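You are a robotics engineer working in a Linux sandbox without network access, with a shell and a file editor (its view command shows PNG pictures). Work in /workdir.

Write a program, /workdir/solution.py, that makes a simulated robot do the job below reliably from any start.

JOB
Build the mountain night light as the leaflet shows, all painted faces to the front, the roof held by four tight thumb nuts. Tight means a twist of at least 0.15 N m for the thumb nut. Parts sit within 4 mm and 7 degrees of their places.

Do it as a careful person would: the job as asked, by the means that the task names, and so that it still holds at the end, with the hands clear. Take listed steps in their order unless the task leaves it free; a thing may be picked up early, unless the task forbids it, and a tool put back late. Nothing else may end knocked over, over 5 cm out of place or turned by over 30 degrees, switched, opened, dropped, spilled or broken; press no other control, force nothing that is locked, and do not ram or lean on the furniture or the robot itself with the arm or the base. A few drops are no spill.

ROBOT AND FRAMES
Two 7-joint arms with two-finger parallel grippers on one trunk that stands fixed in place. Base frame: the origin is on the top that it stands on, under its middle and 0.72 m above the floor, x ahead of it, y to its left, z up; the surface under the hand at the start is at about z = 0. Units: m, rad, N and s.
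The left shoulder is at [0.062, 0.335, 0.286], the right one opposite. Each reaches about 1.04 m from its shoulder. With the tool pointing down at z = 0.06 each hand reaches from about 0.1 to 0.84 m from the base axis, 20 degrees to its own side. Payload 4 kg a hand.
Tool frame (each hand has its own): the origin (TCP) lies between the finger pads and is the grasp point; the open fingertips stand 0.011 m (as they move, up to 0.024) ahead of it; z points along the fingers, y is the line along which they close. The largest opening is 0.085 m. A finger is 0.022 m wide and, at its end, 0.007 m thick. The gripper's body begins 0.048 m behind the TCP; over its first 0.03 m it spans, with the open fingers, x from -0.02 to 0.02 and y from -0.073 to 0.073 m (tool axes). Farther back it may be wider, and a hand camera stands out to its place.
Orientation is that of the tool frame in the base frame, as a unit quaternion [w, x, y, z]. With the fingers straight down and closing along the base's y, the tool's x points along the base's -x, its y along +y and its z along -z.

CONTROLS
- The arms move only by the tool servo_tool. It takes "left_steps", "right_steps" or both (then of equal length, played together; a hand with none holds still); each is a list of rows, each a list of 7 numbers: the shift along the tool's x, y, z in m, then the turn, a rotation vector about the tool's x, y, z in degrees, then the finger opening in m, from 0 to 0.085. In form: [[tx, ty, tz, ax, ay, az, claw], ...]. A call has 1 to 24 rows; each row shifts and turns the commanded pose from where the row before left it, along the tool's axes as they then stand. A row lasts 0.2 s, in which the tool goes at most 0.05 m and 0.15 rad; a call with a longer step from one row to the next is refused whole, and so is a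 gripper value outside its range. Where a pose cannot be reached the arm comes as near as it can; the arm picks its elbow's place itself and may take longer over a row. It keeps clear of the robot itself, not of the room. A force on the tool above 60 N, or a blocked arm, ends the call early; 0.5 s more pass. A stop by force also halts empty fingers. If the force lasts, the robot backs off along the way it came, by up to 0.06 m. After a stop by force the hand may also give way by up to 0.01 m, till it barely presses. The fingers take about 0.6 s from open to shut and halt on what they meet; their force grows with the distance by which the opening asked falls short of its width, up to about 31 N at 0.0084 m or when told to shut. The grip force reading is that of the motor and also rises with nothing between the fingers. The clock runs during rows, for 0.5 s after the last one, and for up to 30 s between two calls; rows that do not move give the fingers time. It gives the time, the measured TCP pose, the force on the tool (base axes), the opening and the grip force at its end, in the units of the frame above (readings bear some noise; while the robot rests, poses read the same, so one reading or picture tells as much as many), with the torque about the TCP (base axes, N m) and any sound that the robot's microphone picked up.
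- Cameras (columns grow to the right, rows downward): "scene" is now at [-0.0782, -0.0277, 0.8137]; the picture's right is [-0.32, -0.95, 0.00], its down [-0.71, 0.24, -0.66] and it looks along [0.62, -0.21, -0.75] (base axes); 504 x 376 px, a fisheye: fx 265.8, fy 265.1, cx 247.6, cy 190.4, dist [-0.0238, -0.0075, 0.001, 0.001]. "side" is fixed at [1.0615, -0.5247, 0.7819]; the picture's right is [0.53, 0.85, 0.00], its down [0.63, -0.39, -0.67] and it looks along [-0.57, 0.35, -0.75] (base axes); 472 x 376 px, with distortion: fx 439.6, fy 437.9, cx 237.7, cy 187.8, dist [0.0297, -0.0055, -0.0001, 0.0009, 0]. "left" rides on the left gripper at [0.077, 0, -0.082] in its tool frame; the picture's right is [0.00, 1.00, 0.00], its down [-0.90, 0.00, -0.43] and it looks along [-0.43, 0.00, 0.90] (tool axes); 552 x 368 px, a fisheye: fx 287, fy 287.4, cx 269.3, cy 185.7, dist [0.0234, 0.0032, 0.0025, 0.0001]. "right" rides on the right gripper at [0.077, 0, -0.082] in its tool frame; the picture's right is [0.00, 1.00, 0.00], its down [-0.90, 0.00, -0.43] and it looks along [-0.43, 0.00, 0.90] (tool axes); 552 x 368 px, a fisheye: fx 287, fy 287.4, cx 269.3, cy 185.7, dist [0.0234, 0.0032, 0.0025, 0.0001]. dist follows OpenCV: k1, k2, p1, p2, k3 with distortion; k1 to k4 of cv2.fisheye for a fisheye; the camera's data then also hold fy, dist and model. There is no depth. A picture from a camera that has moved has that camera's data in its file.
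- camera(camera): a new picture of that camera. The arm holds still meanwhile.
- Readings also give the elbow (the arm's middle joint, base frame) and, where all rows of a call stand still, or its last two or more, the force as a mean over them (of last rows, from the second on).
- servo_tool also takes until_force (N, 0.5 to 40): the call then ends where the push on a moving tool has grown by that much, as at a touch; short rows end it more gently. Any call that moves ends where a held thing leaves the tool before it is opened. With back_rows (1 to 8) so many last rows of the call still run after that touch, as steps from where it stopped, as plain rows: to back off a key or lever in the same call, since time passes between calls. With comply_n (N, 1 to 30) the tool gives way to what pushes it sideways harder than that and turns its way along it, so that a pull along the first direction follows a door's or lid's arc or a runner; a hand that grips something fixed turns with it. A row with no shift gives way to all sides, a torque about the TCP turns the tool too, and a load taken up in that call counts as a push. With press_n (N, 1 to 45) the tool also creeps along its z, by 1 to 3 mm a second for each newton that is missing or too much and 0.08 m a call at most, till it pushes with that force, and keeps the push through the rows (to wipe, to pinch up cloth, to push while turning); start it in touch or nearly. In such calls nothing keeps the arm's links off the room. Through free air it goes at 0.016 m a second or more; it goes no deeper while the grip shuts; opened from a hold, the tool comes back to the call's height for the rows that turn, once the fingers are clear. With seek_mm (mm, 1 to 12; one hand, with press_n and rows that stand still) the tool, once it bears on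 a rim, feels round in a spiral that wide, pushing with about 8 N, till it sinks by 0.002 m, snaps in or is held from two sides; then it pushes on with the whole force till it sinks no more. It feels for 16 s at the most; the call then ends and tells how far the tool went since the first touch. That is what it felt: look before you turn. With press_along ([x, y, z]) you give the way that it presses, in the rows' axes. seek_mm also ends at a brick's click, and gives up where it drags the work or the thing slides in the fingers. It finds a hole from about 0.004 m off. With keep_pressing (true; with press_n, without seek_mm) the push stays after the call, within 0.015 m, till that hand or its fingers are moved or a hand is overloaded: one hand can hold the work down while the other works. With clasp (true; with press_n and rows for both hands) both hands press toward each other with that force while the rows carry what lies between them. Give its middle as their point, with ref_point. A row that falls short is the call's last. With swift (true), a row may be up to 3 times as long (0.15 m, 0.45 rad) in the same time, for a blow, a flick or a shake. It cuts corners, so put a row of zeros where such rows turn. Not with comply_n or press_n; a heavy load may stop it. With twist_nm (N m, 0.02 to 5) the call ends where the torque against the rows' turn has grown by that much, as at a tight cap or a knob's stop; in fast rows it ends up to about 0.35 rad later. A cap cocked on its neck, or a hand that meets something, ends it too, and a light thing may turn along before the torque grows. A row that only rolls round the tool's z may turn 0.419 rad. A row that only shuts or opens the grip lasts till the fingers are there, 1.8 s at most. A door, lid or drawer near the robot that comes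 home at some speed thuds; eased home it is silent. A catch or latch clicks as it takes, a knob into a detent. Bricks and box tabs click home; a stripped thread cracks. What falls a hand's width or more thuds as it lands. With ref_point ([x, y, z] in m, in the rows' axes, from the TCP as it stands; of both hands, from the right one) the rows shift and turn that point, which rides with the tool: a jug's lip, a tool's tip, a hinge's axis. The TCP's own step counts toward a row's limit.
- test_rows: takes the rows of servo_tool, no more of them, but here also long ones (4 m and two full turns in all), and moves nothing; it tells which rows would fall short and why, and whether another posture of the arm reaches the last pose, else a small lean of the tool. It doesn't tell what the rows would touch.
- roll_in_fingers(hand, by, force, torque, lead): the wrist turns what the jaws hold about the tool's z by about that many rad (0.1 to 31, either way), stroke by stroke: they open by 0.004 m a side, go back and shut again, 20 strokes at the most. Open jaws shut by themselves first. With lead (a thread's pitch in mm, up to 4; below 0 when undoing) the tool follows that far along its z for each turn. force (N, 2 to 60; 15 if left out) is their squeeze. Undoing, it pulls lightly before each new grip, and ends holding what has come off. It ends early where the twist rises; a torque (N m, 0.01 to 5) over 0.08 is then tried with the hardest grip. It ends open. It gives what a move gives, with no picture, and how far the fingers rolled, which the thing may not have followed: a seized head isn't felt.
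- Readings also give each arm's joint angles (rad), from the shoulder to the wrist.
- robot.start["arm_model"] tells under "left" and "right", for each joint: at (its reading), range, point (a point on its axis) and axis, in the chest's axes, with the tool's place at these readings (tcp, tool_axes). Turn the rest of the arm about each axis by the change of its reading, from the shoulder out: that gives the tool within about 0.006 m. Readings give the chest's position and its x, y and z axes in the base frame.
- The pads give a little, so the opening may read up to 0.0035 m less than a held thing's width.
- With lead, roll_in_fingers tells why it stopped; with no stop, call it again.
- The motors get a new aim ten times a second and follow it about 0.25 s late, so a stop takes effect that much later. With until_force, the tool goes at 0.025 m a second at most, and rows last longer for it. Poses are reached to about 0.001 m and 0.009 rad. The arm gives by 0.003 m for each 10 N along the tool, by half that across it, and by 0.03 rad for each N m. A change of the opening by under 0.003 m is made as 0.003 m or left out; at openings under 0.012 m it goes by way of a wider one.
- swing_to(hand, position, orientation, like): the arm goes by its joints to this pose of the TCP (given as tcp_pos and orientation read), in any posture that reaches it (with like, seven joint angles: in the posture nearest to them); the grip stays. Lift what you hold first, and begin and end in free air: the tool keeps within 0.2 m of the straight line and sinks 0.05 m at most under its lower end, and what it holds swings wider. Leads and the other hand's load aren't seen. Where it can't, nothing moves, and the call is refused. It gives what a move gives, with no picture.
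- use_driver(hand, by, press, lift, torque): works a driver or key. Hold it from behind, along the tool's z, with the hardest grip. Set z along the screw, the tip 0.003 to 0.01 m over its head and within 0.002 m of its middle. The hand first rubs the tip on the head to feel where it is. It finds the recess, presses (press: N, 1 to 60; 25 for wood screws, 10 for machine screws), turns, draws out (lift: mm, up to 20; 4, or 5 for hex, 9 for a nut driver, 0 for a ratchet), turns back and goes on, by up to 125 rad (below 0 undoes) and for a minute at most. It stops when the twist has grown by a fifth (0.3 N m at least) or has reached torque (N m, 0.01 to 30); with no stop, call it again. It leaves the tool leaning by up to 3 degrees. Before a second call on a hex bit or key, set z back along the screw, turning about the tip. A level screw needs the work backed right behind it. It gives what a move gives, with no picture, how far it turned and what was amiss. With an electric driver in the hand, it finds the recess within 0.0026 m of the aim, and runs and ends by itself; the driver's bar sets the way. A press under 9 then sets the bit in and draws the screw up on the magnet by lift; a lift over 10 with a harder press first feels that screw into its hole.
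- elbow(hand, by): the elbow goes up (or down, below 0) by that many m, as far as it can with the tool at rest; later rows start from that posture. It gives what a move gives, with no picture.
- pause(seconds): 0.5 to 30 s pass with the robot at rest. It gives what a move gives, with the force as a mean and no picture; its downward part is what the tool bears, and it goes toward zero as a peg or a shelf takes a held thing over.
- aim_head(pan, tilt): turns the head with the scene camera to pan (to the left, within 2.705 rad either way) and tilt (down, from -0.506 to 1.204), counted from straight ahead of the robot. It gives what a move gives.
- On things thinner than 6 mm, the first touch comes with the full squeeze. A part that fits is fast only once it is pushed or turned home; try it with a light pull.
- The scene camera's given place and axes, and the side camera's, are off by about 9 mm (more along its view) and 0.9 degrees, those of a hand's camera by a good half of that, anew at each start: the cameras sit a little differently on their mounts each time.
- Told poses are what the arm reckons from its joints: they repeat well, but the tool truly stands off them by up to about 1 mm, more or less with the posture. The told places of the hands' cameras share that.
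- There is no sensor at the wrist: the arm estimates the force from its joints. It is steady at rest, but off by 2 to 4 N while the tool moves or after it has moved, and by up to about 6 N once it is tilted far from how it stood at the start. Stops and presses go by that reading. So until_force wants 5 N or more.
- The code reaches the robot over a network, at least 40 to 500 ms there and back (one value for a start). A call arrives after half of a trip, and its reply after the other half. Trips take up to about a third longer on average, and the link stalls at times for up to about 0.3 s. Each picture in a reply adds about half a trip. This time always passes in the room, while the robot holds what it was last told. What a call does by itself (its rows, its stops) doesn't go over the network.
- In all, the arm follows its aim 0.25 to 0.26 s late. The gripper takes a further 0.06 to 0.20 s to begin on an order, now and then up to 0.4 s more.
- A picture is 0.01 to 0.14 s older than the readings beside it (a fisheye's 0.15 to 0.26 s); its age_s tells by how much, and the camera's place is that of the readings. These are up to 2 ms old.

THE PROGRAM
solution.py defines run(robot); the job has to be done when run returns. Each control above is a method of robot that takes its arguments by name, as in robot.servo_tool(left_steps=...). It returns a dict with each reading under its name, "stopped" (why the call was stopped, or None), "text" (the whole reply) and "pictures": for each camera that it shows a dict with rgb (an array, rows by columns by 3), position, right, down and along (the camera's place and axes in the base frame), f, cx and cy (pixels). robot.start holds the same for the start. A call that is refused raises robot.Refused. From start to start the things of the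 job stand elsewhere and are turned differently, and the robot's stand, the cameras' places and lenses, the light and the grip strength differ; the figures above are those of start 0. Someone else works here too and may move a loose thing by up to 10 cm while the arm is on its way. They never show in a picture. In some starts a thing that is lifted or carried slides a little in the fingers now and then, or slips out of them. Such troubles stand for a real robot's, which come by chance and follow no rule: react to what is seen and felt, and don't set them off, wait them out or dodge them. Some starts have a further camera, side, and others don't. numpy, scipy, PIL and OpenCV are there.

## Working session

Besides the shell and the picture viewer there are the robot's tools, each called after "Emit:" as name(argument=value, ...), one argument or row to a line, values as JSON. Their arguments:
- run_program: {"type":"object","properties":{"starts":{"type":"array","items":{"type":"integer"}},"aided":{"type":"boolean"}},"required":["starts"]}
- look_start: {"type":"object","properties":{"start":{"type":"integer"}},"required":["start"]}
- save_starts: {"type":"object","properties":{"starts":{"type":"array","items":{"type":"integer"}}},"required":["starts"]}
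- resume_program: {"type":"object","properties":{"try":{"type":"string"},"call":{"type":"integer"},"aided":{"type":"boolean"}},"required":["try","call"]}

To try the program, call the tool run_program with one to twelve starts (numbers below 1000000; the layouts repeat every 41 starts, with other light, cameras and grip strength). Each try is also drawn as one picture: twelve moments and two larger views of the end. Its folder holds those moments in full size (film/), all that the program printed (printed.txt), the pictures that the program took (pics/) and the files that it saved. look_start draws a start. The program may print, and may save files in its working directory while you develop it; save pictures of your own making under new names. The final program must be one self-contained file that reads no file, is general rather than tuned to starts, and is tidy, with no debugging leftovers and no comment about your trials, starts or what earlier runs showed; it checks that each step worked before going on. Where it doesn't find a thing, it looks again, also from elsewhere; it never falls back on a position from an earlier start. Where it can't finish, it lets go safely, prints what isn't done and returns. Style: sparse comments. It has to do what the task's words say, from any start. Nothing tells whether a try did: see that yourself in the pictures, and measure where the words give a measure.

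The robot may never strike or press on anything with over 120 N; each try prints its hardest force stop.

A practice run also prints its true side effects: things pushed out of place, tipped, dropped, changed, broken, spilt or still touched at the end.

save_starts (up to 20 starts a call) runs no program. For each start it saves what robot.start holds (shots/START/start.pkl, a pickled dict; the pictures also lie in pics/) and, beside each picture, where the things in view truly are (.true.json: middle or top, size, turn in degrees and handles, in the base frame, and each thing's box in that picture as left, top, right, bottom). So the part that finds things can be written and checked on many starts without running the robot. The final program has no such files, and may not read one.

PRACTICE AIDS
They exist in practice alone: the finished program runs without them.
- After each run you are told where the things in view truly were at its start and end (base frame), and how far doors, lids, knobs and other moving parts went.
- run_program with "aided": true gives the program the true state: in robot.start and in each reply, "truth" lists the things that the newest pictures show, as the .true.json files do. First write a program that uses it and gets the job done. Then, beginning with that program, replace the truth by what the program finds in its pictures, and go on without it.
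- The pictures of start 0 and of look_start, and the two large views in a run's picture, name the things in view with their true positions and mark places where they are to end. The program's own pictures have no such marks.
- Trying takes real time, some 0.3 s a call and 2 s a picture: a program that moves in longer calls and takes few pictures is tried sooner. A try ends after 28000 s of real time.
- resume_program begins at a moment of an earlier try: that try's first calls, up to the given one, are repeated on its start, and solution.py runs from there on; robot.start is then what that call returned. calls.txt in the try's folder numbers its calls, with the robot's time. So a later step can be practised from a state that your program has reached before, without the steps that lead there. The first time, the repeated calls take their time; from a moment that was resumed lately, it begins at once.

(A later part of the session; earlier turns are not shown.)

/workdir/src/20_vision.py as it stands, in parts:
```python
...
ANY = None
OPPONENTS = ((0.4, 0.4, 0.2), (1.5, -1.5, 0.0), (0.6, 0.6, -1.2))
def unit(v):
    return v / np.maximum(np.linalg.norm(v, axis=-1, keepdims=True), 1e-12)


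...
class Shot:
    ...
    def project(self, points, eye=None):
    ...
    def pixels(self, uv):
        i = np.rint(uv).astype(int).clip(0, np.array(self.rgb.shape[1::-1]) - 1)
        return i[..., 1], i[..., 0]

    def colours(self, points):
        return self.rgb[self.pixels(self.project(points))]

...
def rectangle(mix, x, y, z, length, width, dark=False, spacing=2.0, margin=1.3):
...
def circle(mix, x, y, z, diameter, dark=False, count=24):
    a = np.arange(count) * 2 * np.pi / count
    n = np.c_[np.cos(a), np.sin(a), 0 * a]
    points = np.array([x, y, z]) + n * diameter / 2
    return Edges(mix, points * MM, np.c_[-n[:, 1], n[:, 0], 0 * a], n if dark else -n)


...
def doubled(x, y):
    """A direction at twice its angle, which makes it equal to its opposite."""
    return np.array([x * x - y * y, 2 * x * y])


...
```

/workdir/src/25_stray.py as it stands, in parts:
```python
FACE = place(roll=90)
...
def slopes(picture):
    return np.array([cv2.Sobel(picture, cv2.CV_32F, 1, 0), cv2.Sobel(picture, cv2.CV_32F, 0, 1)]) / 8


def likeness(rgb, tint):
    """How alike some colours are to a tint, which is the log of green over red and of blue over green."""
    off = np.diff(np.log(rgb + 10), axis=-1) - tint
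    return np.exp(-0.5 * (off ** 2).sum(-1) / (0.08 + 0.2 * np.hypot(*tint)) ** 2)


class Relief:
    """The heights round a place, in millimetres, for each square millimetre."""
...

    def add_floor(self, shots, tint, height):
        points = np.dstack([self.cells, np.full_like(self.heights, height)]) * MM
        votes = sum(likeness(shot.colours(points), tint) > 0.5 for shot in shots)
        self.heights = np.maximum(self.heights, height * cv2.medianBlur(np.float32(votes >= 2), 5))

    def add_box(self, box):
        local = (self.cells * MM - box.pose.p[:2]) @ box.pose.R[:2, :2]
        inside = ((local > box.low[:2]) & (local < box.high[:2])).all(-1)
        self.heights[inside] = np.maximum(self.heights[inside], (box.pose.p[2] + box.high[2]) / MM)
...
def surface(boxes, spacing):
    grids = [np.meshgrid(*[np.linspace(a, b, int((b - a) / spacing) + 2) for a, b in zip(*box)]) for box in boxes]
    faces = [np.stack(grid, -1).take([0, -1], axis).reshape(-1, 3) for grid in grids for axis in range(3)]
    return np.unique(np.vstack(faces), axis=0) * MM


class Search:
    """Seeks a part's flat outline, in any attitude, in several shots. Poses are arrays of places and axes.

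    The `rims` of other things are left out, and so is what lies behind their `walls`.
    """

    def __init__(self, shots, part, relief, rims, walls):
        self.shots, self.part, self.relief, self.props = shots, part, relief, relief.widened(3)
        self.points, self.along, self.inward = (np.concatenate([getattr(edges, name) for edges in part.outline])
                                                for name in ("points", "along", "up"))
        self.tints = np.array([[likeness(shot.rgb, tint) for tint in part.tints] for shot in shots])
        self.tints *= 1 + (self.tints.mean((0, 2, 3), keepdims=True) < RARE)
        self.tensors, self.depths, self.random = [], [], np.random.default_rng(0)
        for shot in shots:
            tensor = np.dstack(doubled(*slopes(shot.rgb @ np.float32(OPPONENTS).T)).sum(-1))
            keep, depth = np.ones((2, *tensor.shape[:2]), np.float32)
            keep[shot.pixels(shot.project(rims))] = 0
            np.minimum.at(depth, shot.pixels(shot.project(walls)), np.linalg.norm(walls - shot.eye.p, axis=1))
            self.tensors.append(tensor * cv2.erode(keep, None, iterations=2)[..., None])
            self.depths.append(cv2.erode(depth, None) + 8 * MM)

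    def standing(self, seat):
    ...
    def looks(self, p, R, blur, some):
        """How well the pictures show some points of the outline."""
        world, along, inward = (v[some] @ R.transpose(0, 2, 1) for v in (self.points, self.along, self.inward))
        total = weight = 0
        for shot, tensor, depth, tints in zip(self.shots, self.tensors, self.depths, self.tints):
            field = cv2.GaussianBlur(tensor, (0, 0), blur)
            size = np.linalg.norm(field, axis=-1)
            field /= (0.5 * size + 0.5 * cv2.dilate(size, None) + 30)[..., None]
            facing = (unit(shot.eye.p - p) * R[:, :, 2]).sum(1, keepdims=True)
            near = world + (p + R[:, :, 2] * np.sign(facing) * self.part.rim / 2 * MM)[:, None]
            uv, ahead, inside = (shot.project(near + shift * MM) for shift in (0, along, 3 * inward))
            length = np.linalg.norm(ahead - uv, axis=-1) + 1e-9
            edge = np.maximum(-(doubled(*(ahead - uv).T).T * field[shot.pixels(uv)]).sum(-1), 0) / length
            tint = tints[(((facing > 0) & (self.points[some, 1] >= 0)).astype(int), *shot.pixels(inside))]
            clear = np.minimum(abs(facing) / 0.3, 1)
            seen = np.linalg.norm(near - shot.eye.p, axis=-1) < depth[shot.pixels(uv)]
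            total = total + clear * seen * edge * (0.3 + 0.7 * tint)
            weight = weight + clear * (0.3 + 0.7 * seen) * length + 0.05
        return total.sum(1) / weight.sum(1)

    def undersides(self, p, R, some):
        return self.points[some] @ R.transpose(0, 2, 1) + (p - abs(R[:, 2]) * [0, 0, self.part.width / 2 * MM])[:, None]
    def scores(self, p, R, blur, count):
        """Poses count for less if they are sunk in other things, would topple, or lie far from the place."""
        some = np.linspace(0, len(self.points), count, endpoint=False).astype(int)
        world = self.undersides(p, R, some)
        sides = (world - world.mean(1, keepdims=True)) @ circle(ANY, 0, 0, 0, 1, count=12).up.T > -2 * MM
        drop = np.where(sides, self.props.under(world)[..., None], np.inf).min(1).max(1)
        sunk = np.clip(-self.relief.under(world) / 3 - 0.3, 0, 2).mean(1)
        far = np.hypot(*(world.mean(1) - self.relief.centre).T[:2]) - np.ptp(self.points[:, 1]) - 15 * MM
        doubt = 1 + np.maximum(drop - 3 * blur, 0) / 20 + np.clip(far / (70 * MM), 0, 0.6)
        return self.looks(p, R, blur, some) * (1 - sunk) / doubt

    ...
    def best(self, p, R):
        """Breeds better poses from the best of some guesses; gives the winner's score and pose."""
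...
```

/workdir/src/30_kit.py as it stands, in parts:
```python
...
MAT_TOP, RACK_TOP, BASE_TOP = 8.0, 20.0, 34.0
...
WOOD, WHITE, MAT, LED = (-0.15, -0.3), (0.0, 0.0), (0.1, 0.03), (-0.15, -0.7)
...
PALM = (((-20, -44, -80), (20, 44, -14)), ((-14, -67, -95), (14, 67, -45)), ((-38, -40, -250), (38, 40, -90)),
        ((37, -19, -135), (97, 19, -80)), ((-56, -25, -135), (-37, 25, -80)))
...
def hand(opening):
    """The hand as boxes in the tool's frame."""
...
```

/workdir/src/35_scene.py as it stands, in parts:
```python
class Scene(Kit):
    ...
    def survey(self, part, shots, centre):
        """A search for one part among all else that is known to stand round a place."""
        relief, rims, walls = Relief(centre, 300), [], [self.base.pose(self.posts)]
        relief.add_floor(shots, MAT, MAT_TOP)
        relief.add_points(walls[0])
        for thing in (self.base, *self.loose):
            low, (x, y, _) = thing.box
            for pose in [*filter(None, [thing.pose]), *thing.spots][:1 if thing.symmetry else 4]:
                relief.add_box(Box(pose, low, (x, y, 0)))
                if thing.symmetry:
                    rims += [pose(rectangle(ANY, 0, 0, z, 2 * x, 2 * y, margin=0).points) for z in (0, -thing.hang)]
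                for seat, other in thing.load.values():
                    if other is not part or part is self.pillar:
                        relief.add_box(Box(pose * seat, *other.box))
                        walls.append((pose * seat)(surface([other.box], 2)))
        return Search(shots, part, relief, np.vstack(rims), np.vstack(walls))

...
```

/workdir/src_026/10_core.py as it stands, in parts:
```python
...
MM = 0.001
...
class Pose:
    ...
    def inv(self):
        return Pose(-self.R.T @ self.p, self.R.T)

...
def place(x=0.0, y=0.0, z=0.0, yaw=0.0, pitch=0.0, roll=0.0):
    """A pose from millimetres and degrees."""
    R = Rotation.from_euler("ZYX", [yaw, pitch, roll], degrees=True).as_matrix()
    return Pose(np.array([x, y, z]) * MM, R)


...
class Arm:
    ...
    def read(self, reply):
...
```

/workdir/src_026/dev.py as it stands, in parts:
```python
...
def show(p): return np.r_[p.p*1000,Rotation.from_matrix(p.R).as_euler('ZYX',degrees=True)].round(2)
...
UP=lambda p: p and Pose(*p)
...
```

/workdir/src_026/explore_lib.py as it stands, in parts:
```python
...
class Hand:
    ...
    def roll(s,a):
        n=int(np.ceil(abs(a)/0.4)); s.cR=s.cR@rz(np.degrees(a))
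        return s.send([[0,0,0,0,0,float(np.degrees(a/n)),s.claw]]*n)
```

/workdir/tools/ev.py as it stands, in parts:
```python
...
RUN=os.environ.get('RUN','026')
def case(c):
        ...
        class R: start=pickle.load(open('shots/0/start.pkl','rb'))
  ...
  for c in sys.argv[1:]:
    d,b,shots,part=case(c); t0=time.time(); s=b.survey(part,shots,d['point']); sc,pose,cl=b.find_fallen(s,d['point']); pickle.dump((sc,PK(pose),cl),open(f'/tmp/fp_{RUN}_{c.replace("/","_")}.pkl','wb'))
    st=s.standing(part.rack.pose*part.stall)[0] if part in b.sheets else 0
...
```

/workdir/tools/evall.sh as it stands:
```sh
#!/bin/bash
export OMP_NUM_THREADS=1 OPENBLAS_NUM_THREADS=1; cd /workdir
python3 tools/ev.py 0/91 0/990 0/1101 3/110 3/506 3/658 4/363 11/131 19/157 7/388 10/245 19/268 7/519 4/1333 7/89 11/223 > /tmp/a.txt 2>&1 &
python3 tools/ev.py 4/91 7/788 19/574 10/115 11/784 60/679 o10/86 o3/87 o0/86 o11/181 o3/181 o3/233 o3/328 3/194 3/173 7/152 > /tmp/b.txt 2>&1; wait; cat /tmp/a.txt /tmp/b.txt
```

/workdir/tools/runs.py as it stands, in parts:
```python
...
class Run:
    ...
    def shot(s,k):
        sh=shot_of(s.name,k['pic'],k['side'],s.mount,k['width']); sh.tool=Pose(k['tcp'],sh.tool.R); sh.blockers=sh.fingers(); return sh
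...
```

```bash
cd /workdir && grep -n "def overlay" -A14 tools/runs.py; cat > tools/evshow.py <<'E'
import sys; A=sys.argv[1:]; sys.argv=sys.argv[:1]
exec(open('tools/ev.py').read())
rows=[]
for c in A:
    d,b,shots,part=case(c); sc,pose,_=pickle.load(open(f'/tmp/fp_{RUN}_{c.replace("/","_")}.pkl','rb')); pose=UP(pose); row=[]
    for s in shots:
        u,v=s.project(np.r_[d['point'][:2],0.03]).astype(int); u=np.clip(u,60,491); v=np.clip(v,60,307)
        im=cv2.resize(s.rgb[v-60:v+60,u-60:u+60].astype(np.uint8),None,fx=3,fy=3,interpolation=cv2.INTER_CUBIC)
        for x,y in (s.project((pose*FACE)(part.outline[0].points[::2]))-[u-60,v-60]+.5)*3: cv2.circle(im,(int(x),int(y)),1,(255,0,255),-1)
        row.append(im)
    rows.append(np.hstack(row))
cv2.imwrite('/tmp/ev.png',np.vstack(rows)[...,::-1])
E
python3 tools/evshow.py 3/110 11/131 o10/86
```

```text
70:def overlay(sh,fit,model,k=2):
71-    im=cv2.resize(sh.rgb.astype(np.uint8),None,fx=k,fy=k,interpolation=cv2.INTER_CUBIC); m=fit.matches[0]
72-    for e in model:
73-        for u in sh.project(fit.pose(e.points)): cv2.circle(im,tuple(int(v) for v in (u+.5)*k),0,(255,0,0),-1)
74-    for u,e in zip(m.uv,m.errors(fit.pose)): cv2.circle(im,tuple(int(v) for v in (u+.5)*k),1,(0,255,0) if abs(e)<.8 else (255,0,255),-1)
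75-    return im
```

View /tmp/ev.png

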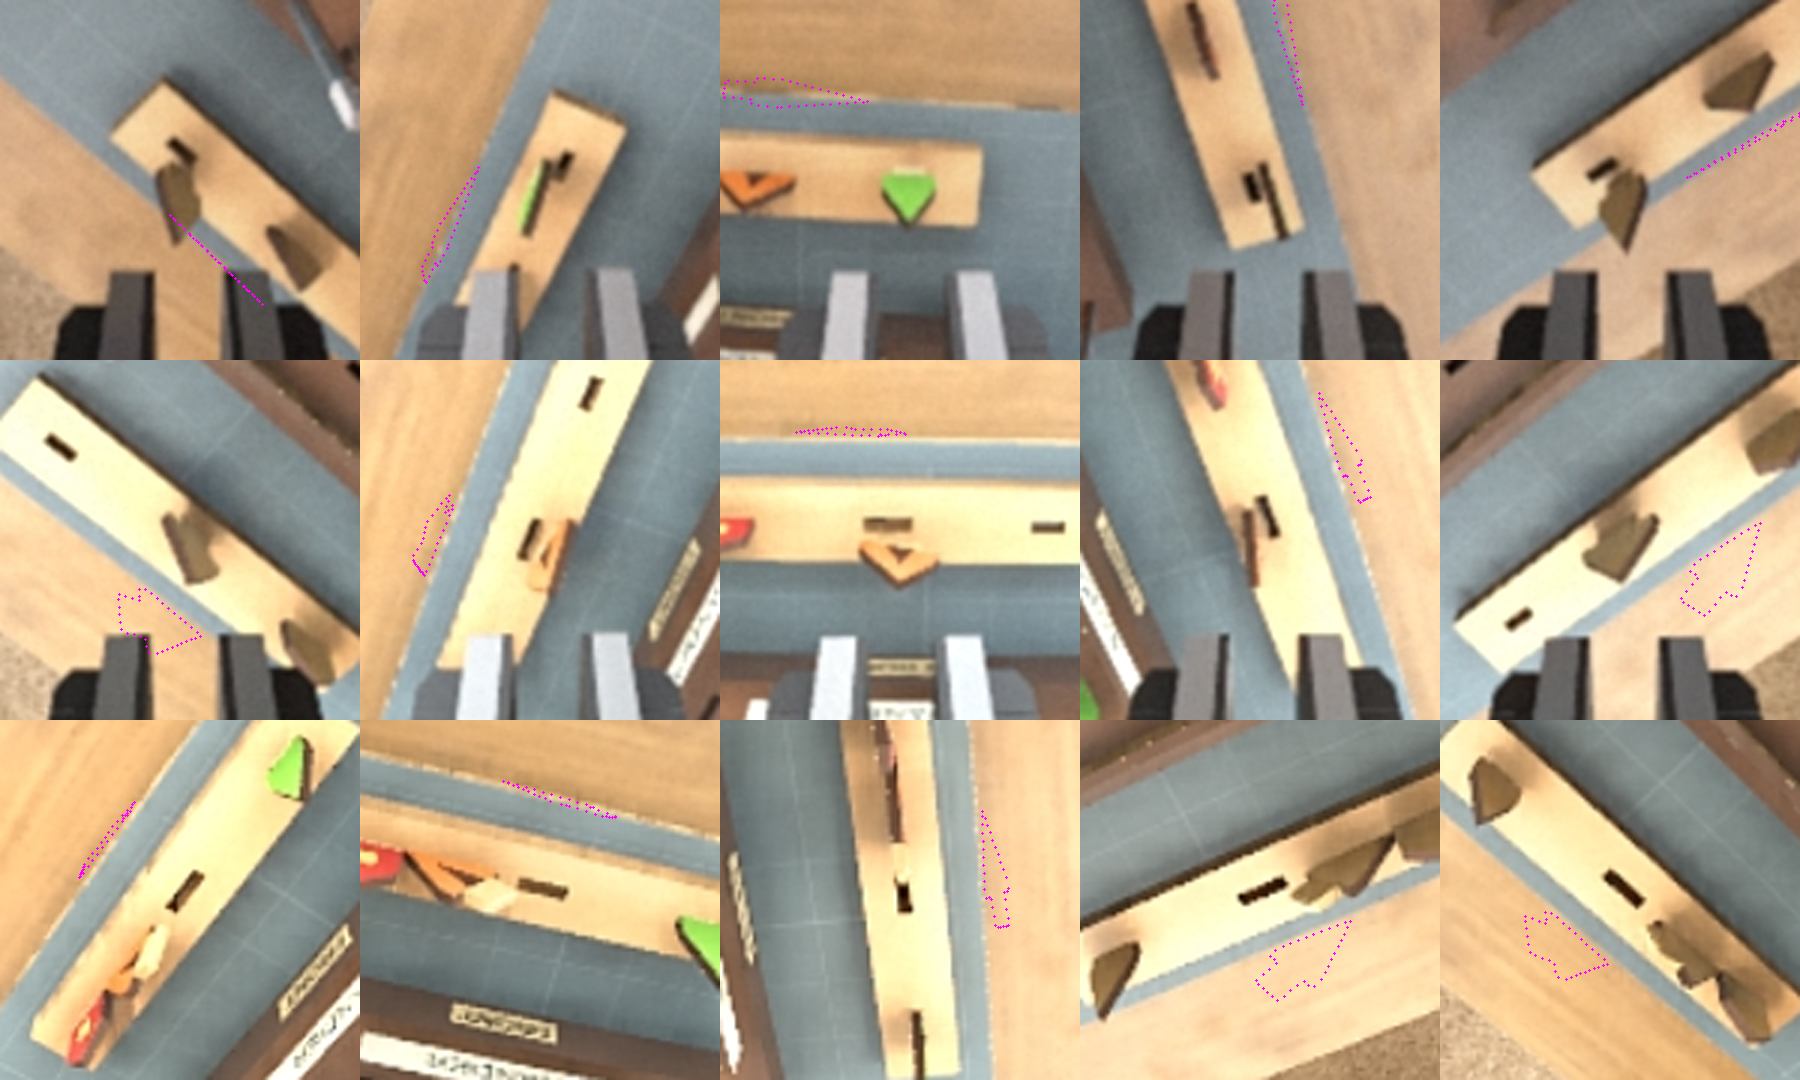

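```bash
cd /workdir && cat > /tmp/sub.py <<'E'
def sub(f,a,b):
    f='/workdir/src/'+f; s=open(f).read(); assert s.count(a)==1,(f,a,s.count(a)); open(f,'w').write(s.replace(a,b))
E
python3 - <<'E'
exec(open('/tmp/sub.py').read())
f='25_stray.py'
sub(f,'''            clear = np.minimum(abs(facing) / 0.3, 1)
            seen = np.linalg.norm(near - shot.eye.p, axis=-1) < depth[shot.pixels(uv)]
            total = total + clear * seen * edge * (0.3 + 0.7 * tint)
            weight = weight + clear * (0.3 + 0.7 * seen) * length + 0.05
        return total.sum(1) / weight.sum(1)
''','''            seen = np.linalg.norm(near - shot.eye.p, axis=-1) < depth[shot.pixels(uv)]
            found, expected = (seen * edge * (0.3 + 0.7 * tint)).mean(1), ((0.3 + 0.7 * seen) * length).mean(1)
            clear = np.minimum(abs(facing[:, 0]) / 0.3, 1)
            total, weight = total + clear * np.sqrt(found * expected), weight + clear * expected + 0.05
        return (total / weight) ** 2
''')
sub(f,'"""How well the pictures show some points of the outline."""','"""How well the pictures, all of them, show some points of the outline."""')
E
time bash tools/evall.sh
```

```text
0/91    title pl 0.31 st 0.19 err   1 tilt 2/0 yaw 0 far 10/11
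0/990   tent     0.28 st 0.26 err  42 tilt 114/0 yaw 158 far 40/5
0/1101  hill     0.50 st 0.23 err   2 tilt 3/0 yaw -1 far 18/18
3/110   pine     0.37 st 0.13 err  61 tilt 93/0 yaw -87 far 47/2
3/506   cabin    0.28 st 0.15 err  44 tilt 90/0 yaw 93 far 39/3
3/658   forest   0.40 st 0.28 err   1 tilt 2/0 yaw 1 far 20/21
4/363   pine     0.33 st 0.18 err   2 tilt 2/2 yaw -2 far 2/2
11/131  tent     0.33 st 0.17 err  50 tilt 117/0 yaw 157 far 41/3
19/157  cabin    0.30 st 0.13 err   2 tilt 6/1 yaw -4 far 4/3
7/388   cabin    0.27 st 0.11 err  47 tilt 89/0 yaw 28 far 43/4
10/245  forest   0.48 st 0.30 err   1 tilt 1/0 yaw -0 far 21/20
19/268  mountain 0.30 st 0.04 err   1 tilt 90/90 yaw -0 far 54/54
7/519   mountain 0.41 st 0.08 err   2 tilt 87/87 yaw -0 far 57/57
4/1333  mountain 0.29 st 0.07 err   1 tilt 91/90 yaw 0 far 58/57
7/89    title pl 0.33 st 0.10 err  14 tilt 156/90 yaw -179 far 22/21
11/223  forest   0.67 st 0.16 err   2 tilt 40/40 yaw 1 far 26/25
4/91    title pl 0.37 st 0.09 err   1 tilt 108/112 yaw 180 far 44/43
7/788   light ba 0.48 st 0.00 err  12 tilt 161/180 yaw -1 far 40/46
19/574  left scr 0.50 st 0.11 err   1 tilt 88/87 yaw 179 far 46/45
10/115  pine     0.60 st 0.03 err   1 tilt 110/111 yaw -1 far 47/47
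11/784  pillar   0.36 st 0.00 err 216 tilt 90/90 yaw 89 far 79/172
60/679  pillar   0.63 st 0.00 err   3 tilt 88/90 yaw -179 far 7/6
o10/86  tent     0.31 st 0.08 err  44 tilt 117/119 yaw -26 far 32/32
o3/87   pine     0.46 st 0.05 err   1 tilt 105/107 yaw 11 far 54/54
o0/86   cabin    0.72 st 0.07 err   0 tilt 106/105 yaw 0 far 35/35
o11/181 light ba 0.65 st 0.00 err   1 tilt 89/90 yaw -1 far 25/25
o3/181  light ba 0.52 st 0.00 err   1 tilt 116/117 yaw -1 far 36/37
o3/233  left scr 0.64 st 0.07 err   1 tilt 102/103 yaw 180 far 121/122
o3/328  pillar   0.68 st 0.00 err   1 tilt 89/90 yaw -180 far 53/53
3/194   pine     0.30 st 0.10 err 327 tilt 94/0 yaw -90 far 90/289
3/173   pine     0.39 st 0.06 err 286 tilt 89/0 yaw 85 far 36/249
7/152   title pl 0.37 st 0.02 err 347 tilt 152/90 yaw -0 far 44/319
real	2m50.760s
user	5m25.173s
sys	0m10.111s
```

```bash
cd /workdir && cat > /tmp/pv.py <<'E'
import sys; A=sys.argv[1:]; sys.argv=sys.argv[:1]
exec(open('tools/ev.py').read())
for c in A:
    d,b,shots,part=case(c); sc,pose,_=pickle.load(open(f'/tmp/fp_{RUN}_{c.replace("/","_")}.pkl','rb')); pose=UP(pose)
    s=b.survey(part,shots,d['point'])
    t=[t for T in d['truth'] for t in T or [] if part.name.split()[-1] in t['name']][0]
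    tp=place(*np.array(t['centre'])/MM,t['yaw'])*place(z=-np.mean(part.box,0)[2])
    F=tp*FACE; rng=np.random.default_rng(0)
    sc2,tp=s.best(F.p+rng.normal(0,.001,(400,3)),np.repeat(F.R[None],400,0))
    for nm,P in (('found',pose),('true',tp)):
        F=P*FACE; out=[]
        for i in range(5):
            o=copy(s); o.shots,o.tensors,o.depths,o.tints=[v[i:i+1] for v in (s.shots,s.tensors,s.depths,s.tints)]
            out.append((round(float(o.looks(F.p[None],F.R[None],0.8,slice(None))[0]),2),round(float(unit(shots[i].eye.p-F.p)@F.R[:,2]),2)))
        print(c,nm,s.looks(F.p[None],F.R[None],0.8,slice(None)),s.scores(F.p[None],F.R[None],0.8,50),out,show(b.base.pose.inv()*P))
E
python3 /tmp/pv.py 3/110 11/131
```

```text
3/110 found [0.36] [0.37] [(0.02, -0.01), (0.46, -0.34), (0.38, -0.57), (0.37, -0.27), (0.15, 0.06)] [   2.7  -156.19  -25.24  -86.38   69.11   97.27]
3/110 true [0.29] [0.29] [(0.24, -0.35), (0.22, 0.05), (0.52, 0.3), (0.04, -0.02), (0.25, -0.39)] [ -54.93 -132.19   -2.87   -0.37    2.07    2.25]
11/131 found [0.32] [0.33] [(0.35, -0.66), (0.4, -0.25), (0.44, -0.12), (0.33, -0.31), (0.21, -0.71)] [   6.64 -160.78  -13.79  147.15   55.68  144.52]
11/131 true [0.25] [0.26] [(0.34, -0.26), (0.17, 0.25), (0.21, 0.35), (0.2, 0.09), (0.33, -0.36)] [  -3.4  -120.67   -1.76   -9.59    2.04   -0.68]
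```

```bash
cd /workdir && cat > /tmp/pv2.py <<'E'
import sys; A=sys.argv[1:]; sys.argv=sys.argv[:1]
exec(open('tools/ev.py').read())
rows=[]
for c in A:
    d,b,shots,part=case(c); s=b.survey(part,shots,d['point'])
    t=[t for T in d['truth'] for t in T or [] if part.name.split()[-1] in t['name']][0]
    tp=place(*np.array(t['centre'])/MM,t['yaw'])*place(z=-np.mean(part.box,0)[2])
    F=tp*FACE; rng=np.random.default_rng(0)
    sc2,pose=s.best(F.p+rng.normal(0,.001,(400,3)),np.repeat(F.R[None],400,0))
    r1,r2=[],[]
    for sh,ten in zip(shots,s.tensors):
        u,v=sh.project(np.r_[d['point'][:2],0.035]).astype(int); H=36
        im=cv2.resize(sh.rgb[v-H:v+H,u-H:u+H].astype(np.uint8),None,fx=5,fy=5,interpolation=cv2.INTER_CUBIC)
        field=cv2.GaussianBlur(ten,(0,0),.8); size=np.linalg.norm(field,axis=-1); e=size/(.5*size+.5*cv2.dilate(size,None)+30)
        e=cv2.cvtColor(cv2.resize((e[v-H:v+H,u-H:u+H]*255).astype(np.uint8),None,fx=5,fy=5,interpolation=0),cv2.COLOR_GRAY2RGB)
        F=pose*FACE; F=F*place(z=2*np.sign((sh.eye.p-F.p)@F.R[:,2]))
        for x,y in (sh.project(F(part.outline[0].points))-[u-H,v-H]+.5)*5:
            for k in (im,e): cv2.circle(k,(int(x),int(y)),1,(255,0,255),-1)
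        r1.append(im); r2.append(e)
    rows+=[np.hstack(r1),np.hstack(r2)]
cv2.imwrite('/tmp/ev.png',np.vstack(rows)[...,::-1])
E
python3 /tmp/pv2.py 3/110 11/131
```

```text
(no output)
```

View /tmp/ev.png

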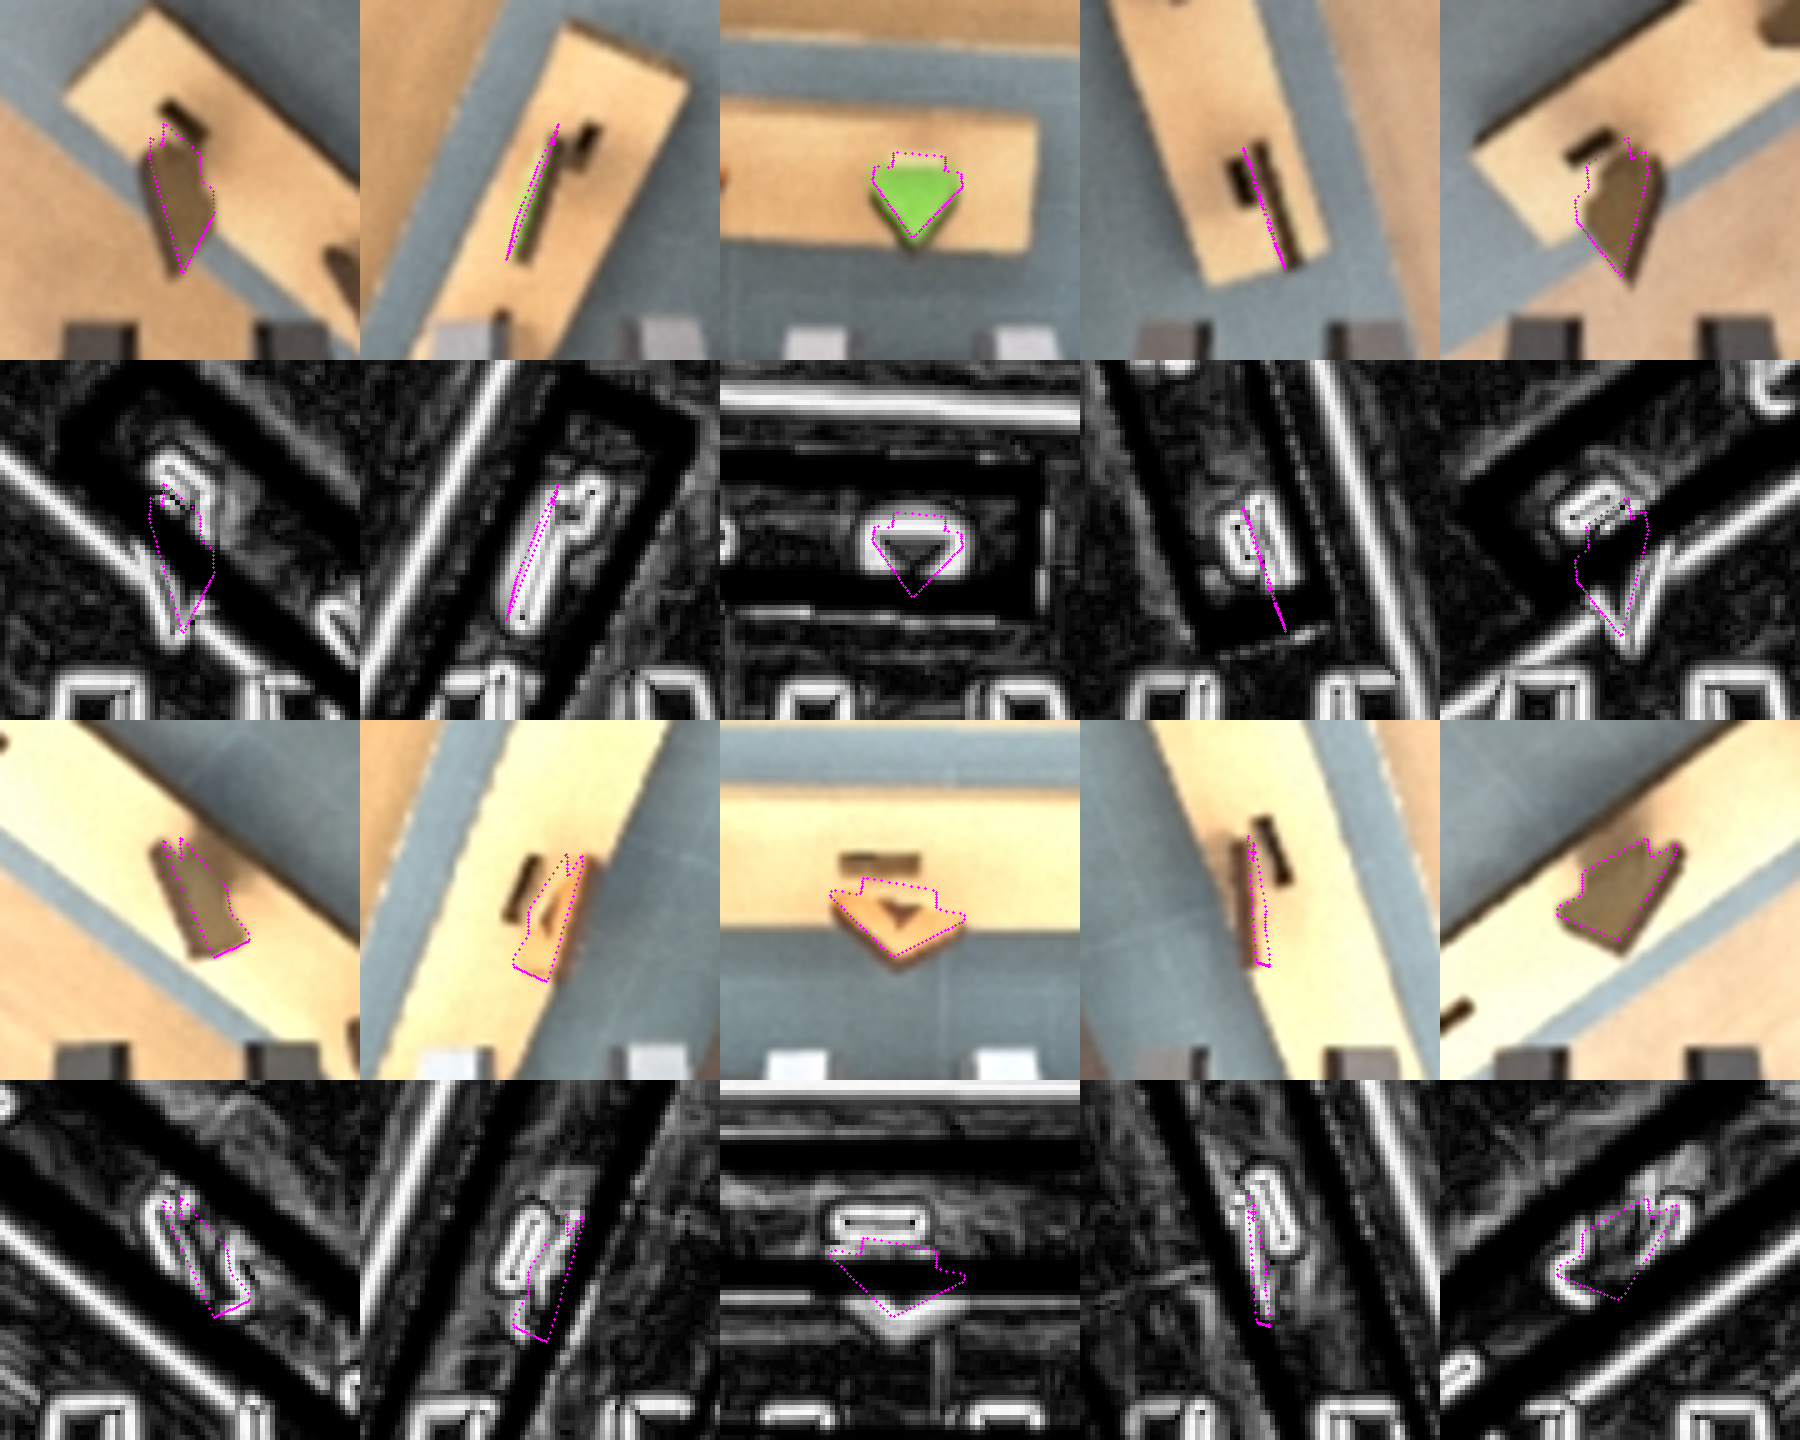

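```bash
cd /workdir && python3 - <<'E'
exec(open('/tmp/sub.py').read())
f='25_stray.py'
sub(f,'''    def add_floor(self, shots, tint, height):
        points = np.dstack([self.cells, np.full_like(self.heights, height)]) * MM
        votes = sum(likeness(shot.colours(points), tint) > 0.5 for shot in shots)
        self.heights = np.maximum(self.heights, height * cv2.medianBlur(np.float32(votes >= 2), 5))
''','''    def add_floor(self, shots, tint, height):
        """Raises all that has some tint, and gives the corners of its outline."""
        points = np.dstack([self.cells, np.full_like(self.heights, height)]) * MM
        votes = cv2.medianBlur(np.uint8(sum(likeness(shot.colours(points), tint) > 0.5 for shot in shots)), 5)
        self.heights = np.maximum(self.heights, np.float32(height) * (votes >= 2))
        sure = points[votes >= votes.max() - 1]
        return sure[cv2.convexHull(np.float32(sure[:, :2] / MM), returnPoints=False)[:, 0]]
''')
sub(f,'''    The `rims` of other things are left out, and so is what lies behind their `walls`.''',
'''    Edges that run along the `rims` of other things are left out, and so is what lies behind their `walls`.''')
sub(f,'''        for shot in shots:
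            tensor = np.dstack(doubled(*slopes(shot.rgb @ np.float32(OPPONENTS).T)).sum(-1))
            keep, depth = np.ones((2, *tensor.shape[:2]), np.float32)
            keep[shot.pixels(shot.project(rims))] = 0
            np.minimum.at(depth, shot.pixels(shot.project(walls)), np.linalg.norm(walls - shot.eye.p, axis=1))
            self.tensors.append(tensor * cv2.erode(keep, None, iterations=2)[..., None])
            self.depths.append(cv2.erode(depth, None) + 8 * MM)
''','''        rims = np.hstack([np.linspace(corners, np.roll(corners, 1, 0), 400) for corners in rims])
        for shot in shots:
            tensor = np.dstack(doubled(*slopes(shot.rgb @ np.float32(OPPONENTS).T)).sum(-1))
            uv, known, depth = shot.project(rims), np.zeros_like(tensor), np.ones(tensor.shape[:2], np.float32)
            known[shot.pixels(uv)] = -doubled(*unit(np.gradient(uv, axis=0)).T).T
            tensor[(unit(tensor) * unit(cv2.GaussianBlur(known, (9, 9), 0))).sum(-1) > 0.88] = 0
            hiding = np.vstack([walls, shot.tool(surface(hand(shot.opening)[len(PALM):], 1))])
            np.minimum.at(depth, shot.pixels(shot.project(hiding)), np.linalg.norm(hiding - shot.eye.p, axis=1))
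            self.tensors.append(tensor)
            self.depths.append(cv2.erode(depth, None) + 8 * MM)
''')
f='35_scene.py'
sub(f,'''        relief, rims, walls = Relief(centre, 300), [], [self.base.pose(self.posts)]
        relief.add_floor(shots, MAT, MAT_TOP)
''','''        relief, walls = Relief(centre, 300), [self.base.pose(self.posts)]
        rims = [relief.add_floor(shots, MAT, MAT_TOP)]
''')
sub(f,'''                    rims += [pose(rectangle(ANY, 0, 0, z, 2 * x, 2 * y, margin=0).points) for z in (0, -thing.hang)]
''','''                    rims += [pose(np.c_[[x, x, -x, -x], [y, -y, -y, y], [z] * 4] * MM) for z in (0, -thing.hang)]
''')
sub(f,"np.vstack(rims), np.vstack(walls))","rims, np.vstack(walls))")
E
time bash tools/evall.sh
```

```text
0/91    title pl 0.33 st 0.18 err   2 tilt 1/0 yaw 0 far 10/11
0/990   tent     0.28 st 0.37 err   9 tilt 6/0 yaw 3 far 3/5
0/1101  hill     0.55 st 0.27 err   2 tilt 2/0 yaw -0 far 18/18
3/110   pine     0.41 st 0.18 err   1 tilt 0/0 yaw -2 far 2/2
3/506   cabin    0.35 st 0.20 err   1 tilt 3/0 yaw -1 far 2/3
3/658   forest   0.44 st 0.31 err   2 tilt 2/0 yaw 1 far 20/21
4/363   pine     0.56 st 0.27 err   1 tilt 2/2 yaw -1 far 1/2
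11/131  tent     0.32 st 0.24 err   2 tilt 8/0 yaw -1 far 1/3
19/157  cabin    0.44 st 0.23 err   1 tilt 2/1 yaw -2 far 4/3
7/388   cabin    0.44 st 0.20 err   1 tilt 3/0 yaw -1 far 4/4
10/245  forest   0.52 st 0.33 err   1 tilt 2/0 yaw -0 far 21/20
19/268  mountain 0.34 st 0.04 err   1 tilt 90/90 yaw -0 far 54/54
7/519   mountain 0.45 st 0.08 err   1 tilt 86/87 yaw 0 far 57/57
4/1333  mountain 0.34 st 0.07 err   1 tilt 89/90 yaw -0 far 58/57
7/89    title pl 0.35 st 0.10 err  14 tilt 155/90 yaw -179 far 22/21
11/223  forest   0.71 st 0.17 err   1 tilt 38/40 yaw 0 far 26/25
4/91    title pl 0.29 st 0.09 err   0 tilt 105/112 yaw 179 far 43/43
7/788   light ba 0.48 st 0.00 err  13 tilt 161/180 yaw 0 far 40/46
19/574  left scr 0.51 st 0.10 err   1 tilt 88/87 yaw -0 far 46/45
10/115  pine     0.64 st 0.04 err   0 tilt 112/111 yaw -4 far 46/47
11/784  pillar   0.28 st 0.00 err   4 tilt 86/90 yaw -2 far 171/172
60/679  pillar   0.65 st 0.00 err   3 tilt 91/90 yaw 179 far 51/50
o10/86  tent     0.34 st 0.09 err   2 tilt 119/119 yaw -1 far 30/32
o3/87   pine     0.47 st 0.05 err   1 tilt 105/107 yaw 12 far 54/54
o0/86   cabin    0.82 st 0.06 err   1 tilt 104/105 yaw -1 far 35/35
o11/181 light ba 0.61 st 0.00 err   0 tilt 84/90 yaw -180 far 25/25
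o3/181  light ba 0.47 st 0.00 err   1 tilt 115/117 yaw -1 far 36/37
o3/233  left scr 0.66 st 0.08 err   1 tilt 103/103 yaw 180 far 121/122
o3/328  pillar   0.65 st 0.00 err   1 tilt 88/90 yaw 180 far 52/53
3/194   pine     0.34 st 0.08 err 337 tilt 90/0 yaw -87 far 92/289
3/173   pine     0.30 st 0.11 err 194 tilt 104/0 yaw -134 far 56/249
7/152   title pl 0.25 st 0.03 err 287 tilt 167/90 yaw -179 far 54/319
real	2m52.145s
user	5m27.169s
sys	0m9.558s
```

```bash
cd /workdir && python3 - <<'E'
exec(open('/tmp/sub.py').read())
f='25_stray.py'
sub(f,'''        doubt = 1 + np.maximum(drop - 3 * blur, 0) / 20 + np.clip(far / (70 * MM), 0, 0.6)
''','''        slant = np.minimum(np.sort(abs(R[:, 2]))[:, 1] / 2, 0.17)
        doubt = 0.83 + slant + np.maximum(drop - 3 * blur, 0) / 20 + np.clip(far / (70 * MM), 0, 0.6)
''')
sub(f,'''if they are sunk in other things, would topple, or lie far from the place."""''','''if they slant, would topple, are sunk in other things or lie far from the place."""''')
E
(bash tools/evall.sh > /tmp/evall.txt 2>&1 &); grep -n "" runs/026_start7/log.txt | grep -v "refit\|search\|chose\|gripped" | cut -c1-150 | head -70
```

```text
1:[0 0s] == survey
2:[20 40s] calibrated right 5 0.13 [-0.31  3.61 -6.36 -0.01  0.03  0.18] [491.43  23.4   34.    51.12   0.     0.  ]
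3:[38 77s] calibrated left 5 0.13 [ 0.66  1.17  4.02 -0.11 -0.3  -0.4 ] [491.89  22.53  33.98  50.99   0.     0.  ]
36:[51 115s] == title plate
40:[62 133s] dropped at row 1
41:[62 133s] TROUBLE dropped on purpose
42:[65 137s] ==  title plate+1
44:[89 174s]   standing 0.16 [-0.   -0.94 -0.07  0.    0.    9.  ]
45:[89 174s]   standing 0.13 [ 0.   -0.94 -0.07 -0.    0.    9.  ]
46:[89 174s]   fallen 0.38 [-234.46 -112.73   -0.43 -176.78   -8.73   21.44] 1308
47:[110 219s]   standing 0.14 [-0.    0.52 -0.02  0.    0.   -5.  ]
48:[110 219s]   standing 0.13 [ 0.   -0.94 -0.07 -0.    0.    9.  ]
49:[110 219s]   fallen 0.37 [  47.35 -163.31  -14.28  179.96   -0.48  155.73] 1690
50:[131 267s]   standing 0.23 [-0.   -0.52 -0.02  0.    0.    5.  ]
51:[131 267s]   standing 0.23 [ 0.   -0.42 -0.01 -0.    0.    4.  ]
52:[131 267s]   fallen 0.36 [-232.57 -142.35  -18.98  179.78   -0.49 -134.34] 1416
53:[152 312s]   standing 0.14 [ 0.    0.47 -0.02  0.    0.   -4.5 ]
54:[152 312s]   standing 0.19 [ 0.    0.89 -0.07  0.    0.   -8.5 ]
55:[152 312s]   fallen 0.41 [ 39.69 154.04 -14.52   0.09   0.87 154.13] 3677
56:[173 356s]   standing 0.1 [ 0.   -0.73 -0.04 -0.    0.    7.  ]
57:[173 356s]   standing 0.14 [ 0.   -0.26 -0.01 -0.    0.    2.5 ]
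58:[173 356s]   fallen 0.39 [203.6   51.63  21.7  179.91  -1.48 139.64] 1489
59:[173 356s] TROUBLE the title plate is not in sight
60:[176 372s] ==  title plate+2
62:[200 412s]   standing 0.11 [-0.    0.26 -0.01 -0.    0.   -2.5 ]
63:[200 412s]   standing 0.14 [ 0.   -0.78 -0.05  0.    0.    7.5 ]
64:[200 412s]   fallen 0.37 [ 234.8    56.8     2.76 -179.9     5.79   31.62] 1831
65:[221 459s]   standing 0.14 [-0.    0.73 -0.04  0.    0.   -7.  ]
66:[221 459s]   standing 0.13 [ 0.   -0.26 -0.01 -0.    0.    2.5 ]
67:[221 459s]   fallen 0.38 [-243.   -108.59    2.92 -179.41    1.25  159.96] 1416
68:[242 503s]   standing 0.15 [-0.    0.42 -0.01 -0.    0.   -4.  ]
69:[242 503s]   standing 0.12 [ 0.   -0.94 -0.07 -0.    0.    9.  ]
70:[242 503s]   fallen 0.38 [ 100.16 -161.45  -13.04  179.97    0.26  163.32] 1731
71:[263 550s]   standing 0.23 [ 0.   -0.52 -0.02  0.    0.    5.  ]
72:[263 550s]   standing 0.25 [ 0.   -0.42 -0.01 -0.    0.    4.  ]
73:[263 550s]   fallen 0.36 [-241.73 -142.63  -19.15  179.62   -0.05 -135.92] 1621
74:[284 594s]   standing 0.15 [-0.    0.42 -0.01 -0.    0.   -4.  ]
75:[284 594s]   standing 0.18 [ 0.    0.94 -0.07 -0.    0.   -9.  ]
76:[284 594s]   fallen 0.4 [  2.79 152.44 -14.06  -0.18  -0.89 162.2 ] 3485
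77:[305 638s]   standing 0.15 [ 0.    0.78 -0.05  0.    0.   -7.5 ]
78:[305 638s]   standing 0.14 [ 0.   -0.37 -0.01  0.    0.    3.5 ]
79:[305 638s]   fallen 0.39 [ 203.05   51.47   22.12 -179.94    0.45  139.23] 1386
80:[305 638s] TROUBLE the title plate is not in sight
81:[308 653s] ==  title plate+3
82:[308 653s] FAILED the title plate is not in sight
83:[308 653s] == pine
89:[327 688s]   entry (0, 0) 5 [0.51 0.22 0.02] [-1.1  0.   1.5]
90:[329 692s] == tent
96:[348 724s]   entry (0, 0) 5 [-0.5   0.06  0.12] [-1.5  0.4  1.5]
97:[350 727s] == cabin
101:[361 742s] dropped at row 0
102:[361 742s] TROUBLE dropped on purpose
103:[364 746s] ==  cabin+1
105:[388 782s]   standing 0.25 [ 0.   -0.31 -0.01  0.    0.    3.  ]
106:[388 782s]   standing 0.09 [-0.   -0.68 -0.04 -0.    0.    6.5 ]
107:[388 782s]   fallen 0.35 [ 227.52 -160.09  -12.01 -151.43  -58.81  151.17] 855
108:[409 827s]   standing 0.28 [ 0.   -0.47 -0.02  0.    0.    4.5 ]
111:[427 858s]   in hand [-0.2   1.42] 0.86 [ 0.72 10.42  0.07] 0.87 127
114:[437 877s]   entry (0, 0) 5 [ 0.29  0.28 -0.86] [-0.4 -0.2  0.7]
115:[439 880s] == forest
121:[458 916s]   entry (0, 0) 5 [ 0.19 -0.05 -0.18] [-1.5  0.4  2.2]
122:[460 920s] == hill
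128:[479 954s]   entry (0, 0) 5 [0.27 0.11 0.12] [0.  1.  1.2]
129:[481 957s] == mountain
133:[492 975s] dropped at row 0
134:[492 975s] TROUBLE dropped on purpose
135:[495 979s] ==  mountain+1
137:[519 1017s]   standing 0.12 [ 0.    0.05 -0.    0.    0.   -0.5 ]
138:[519 1017s]   standing 0.1 [ 0.   -0.94 -0.07  0.    0.    9.  ]
139:[519 1017s]   fallen 0.45 [-231.54  -31.14  -11.79   -4.91   -0.03   87.39] 2090
```

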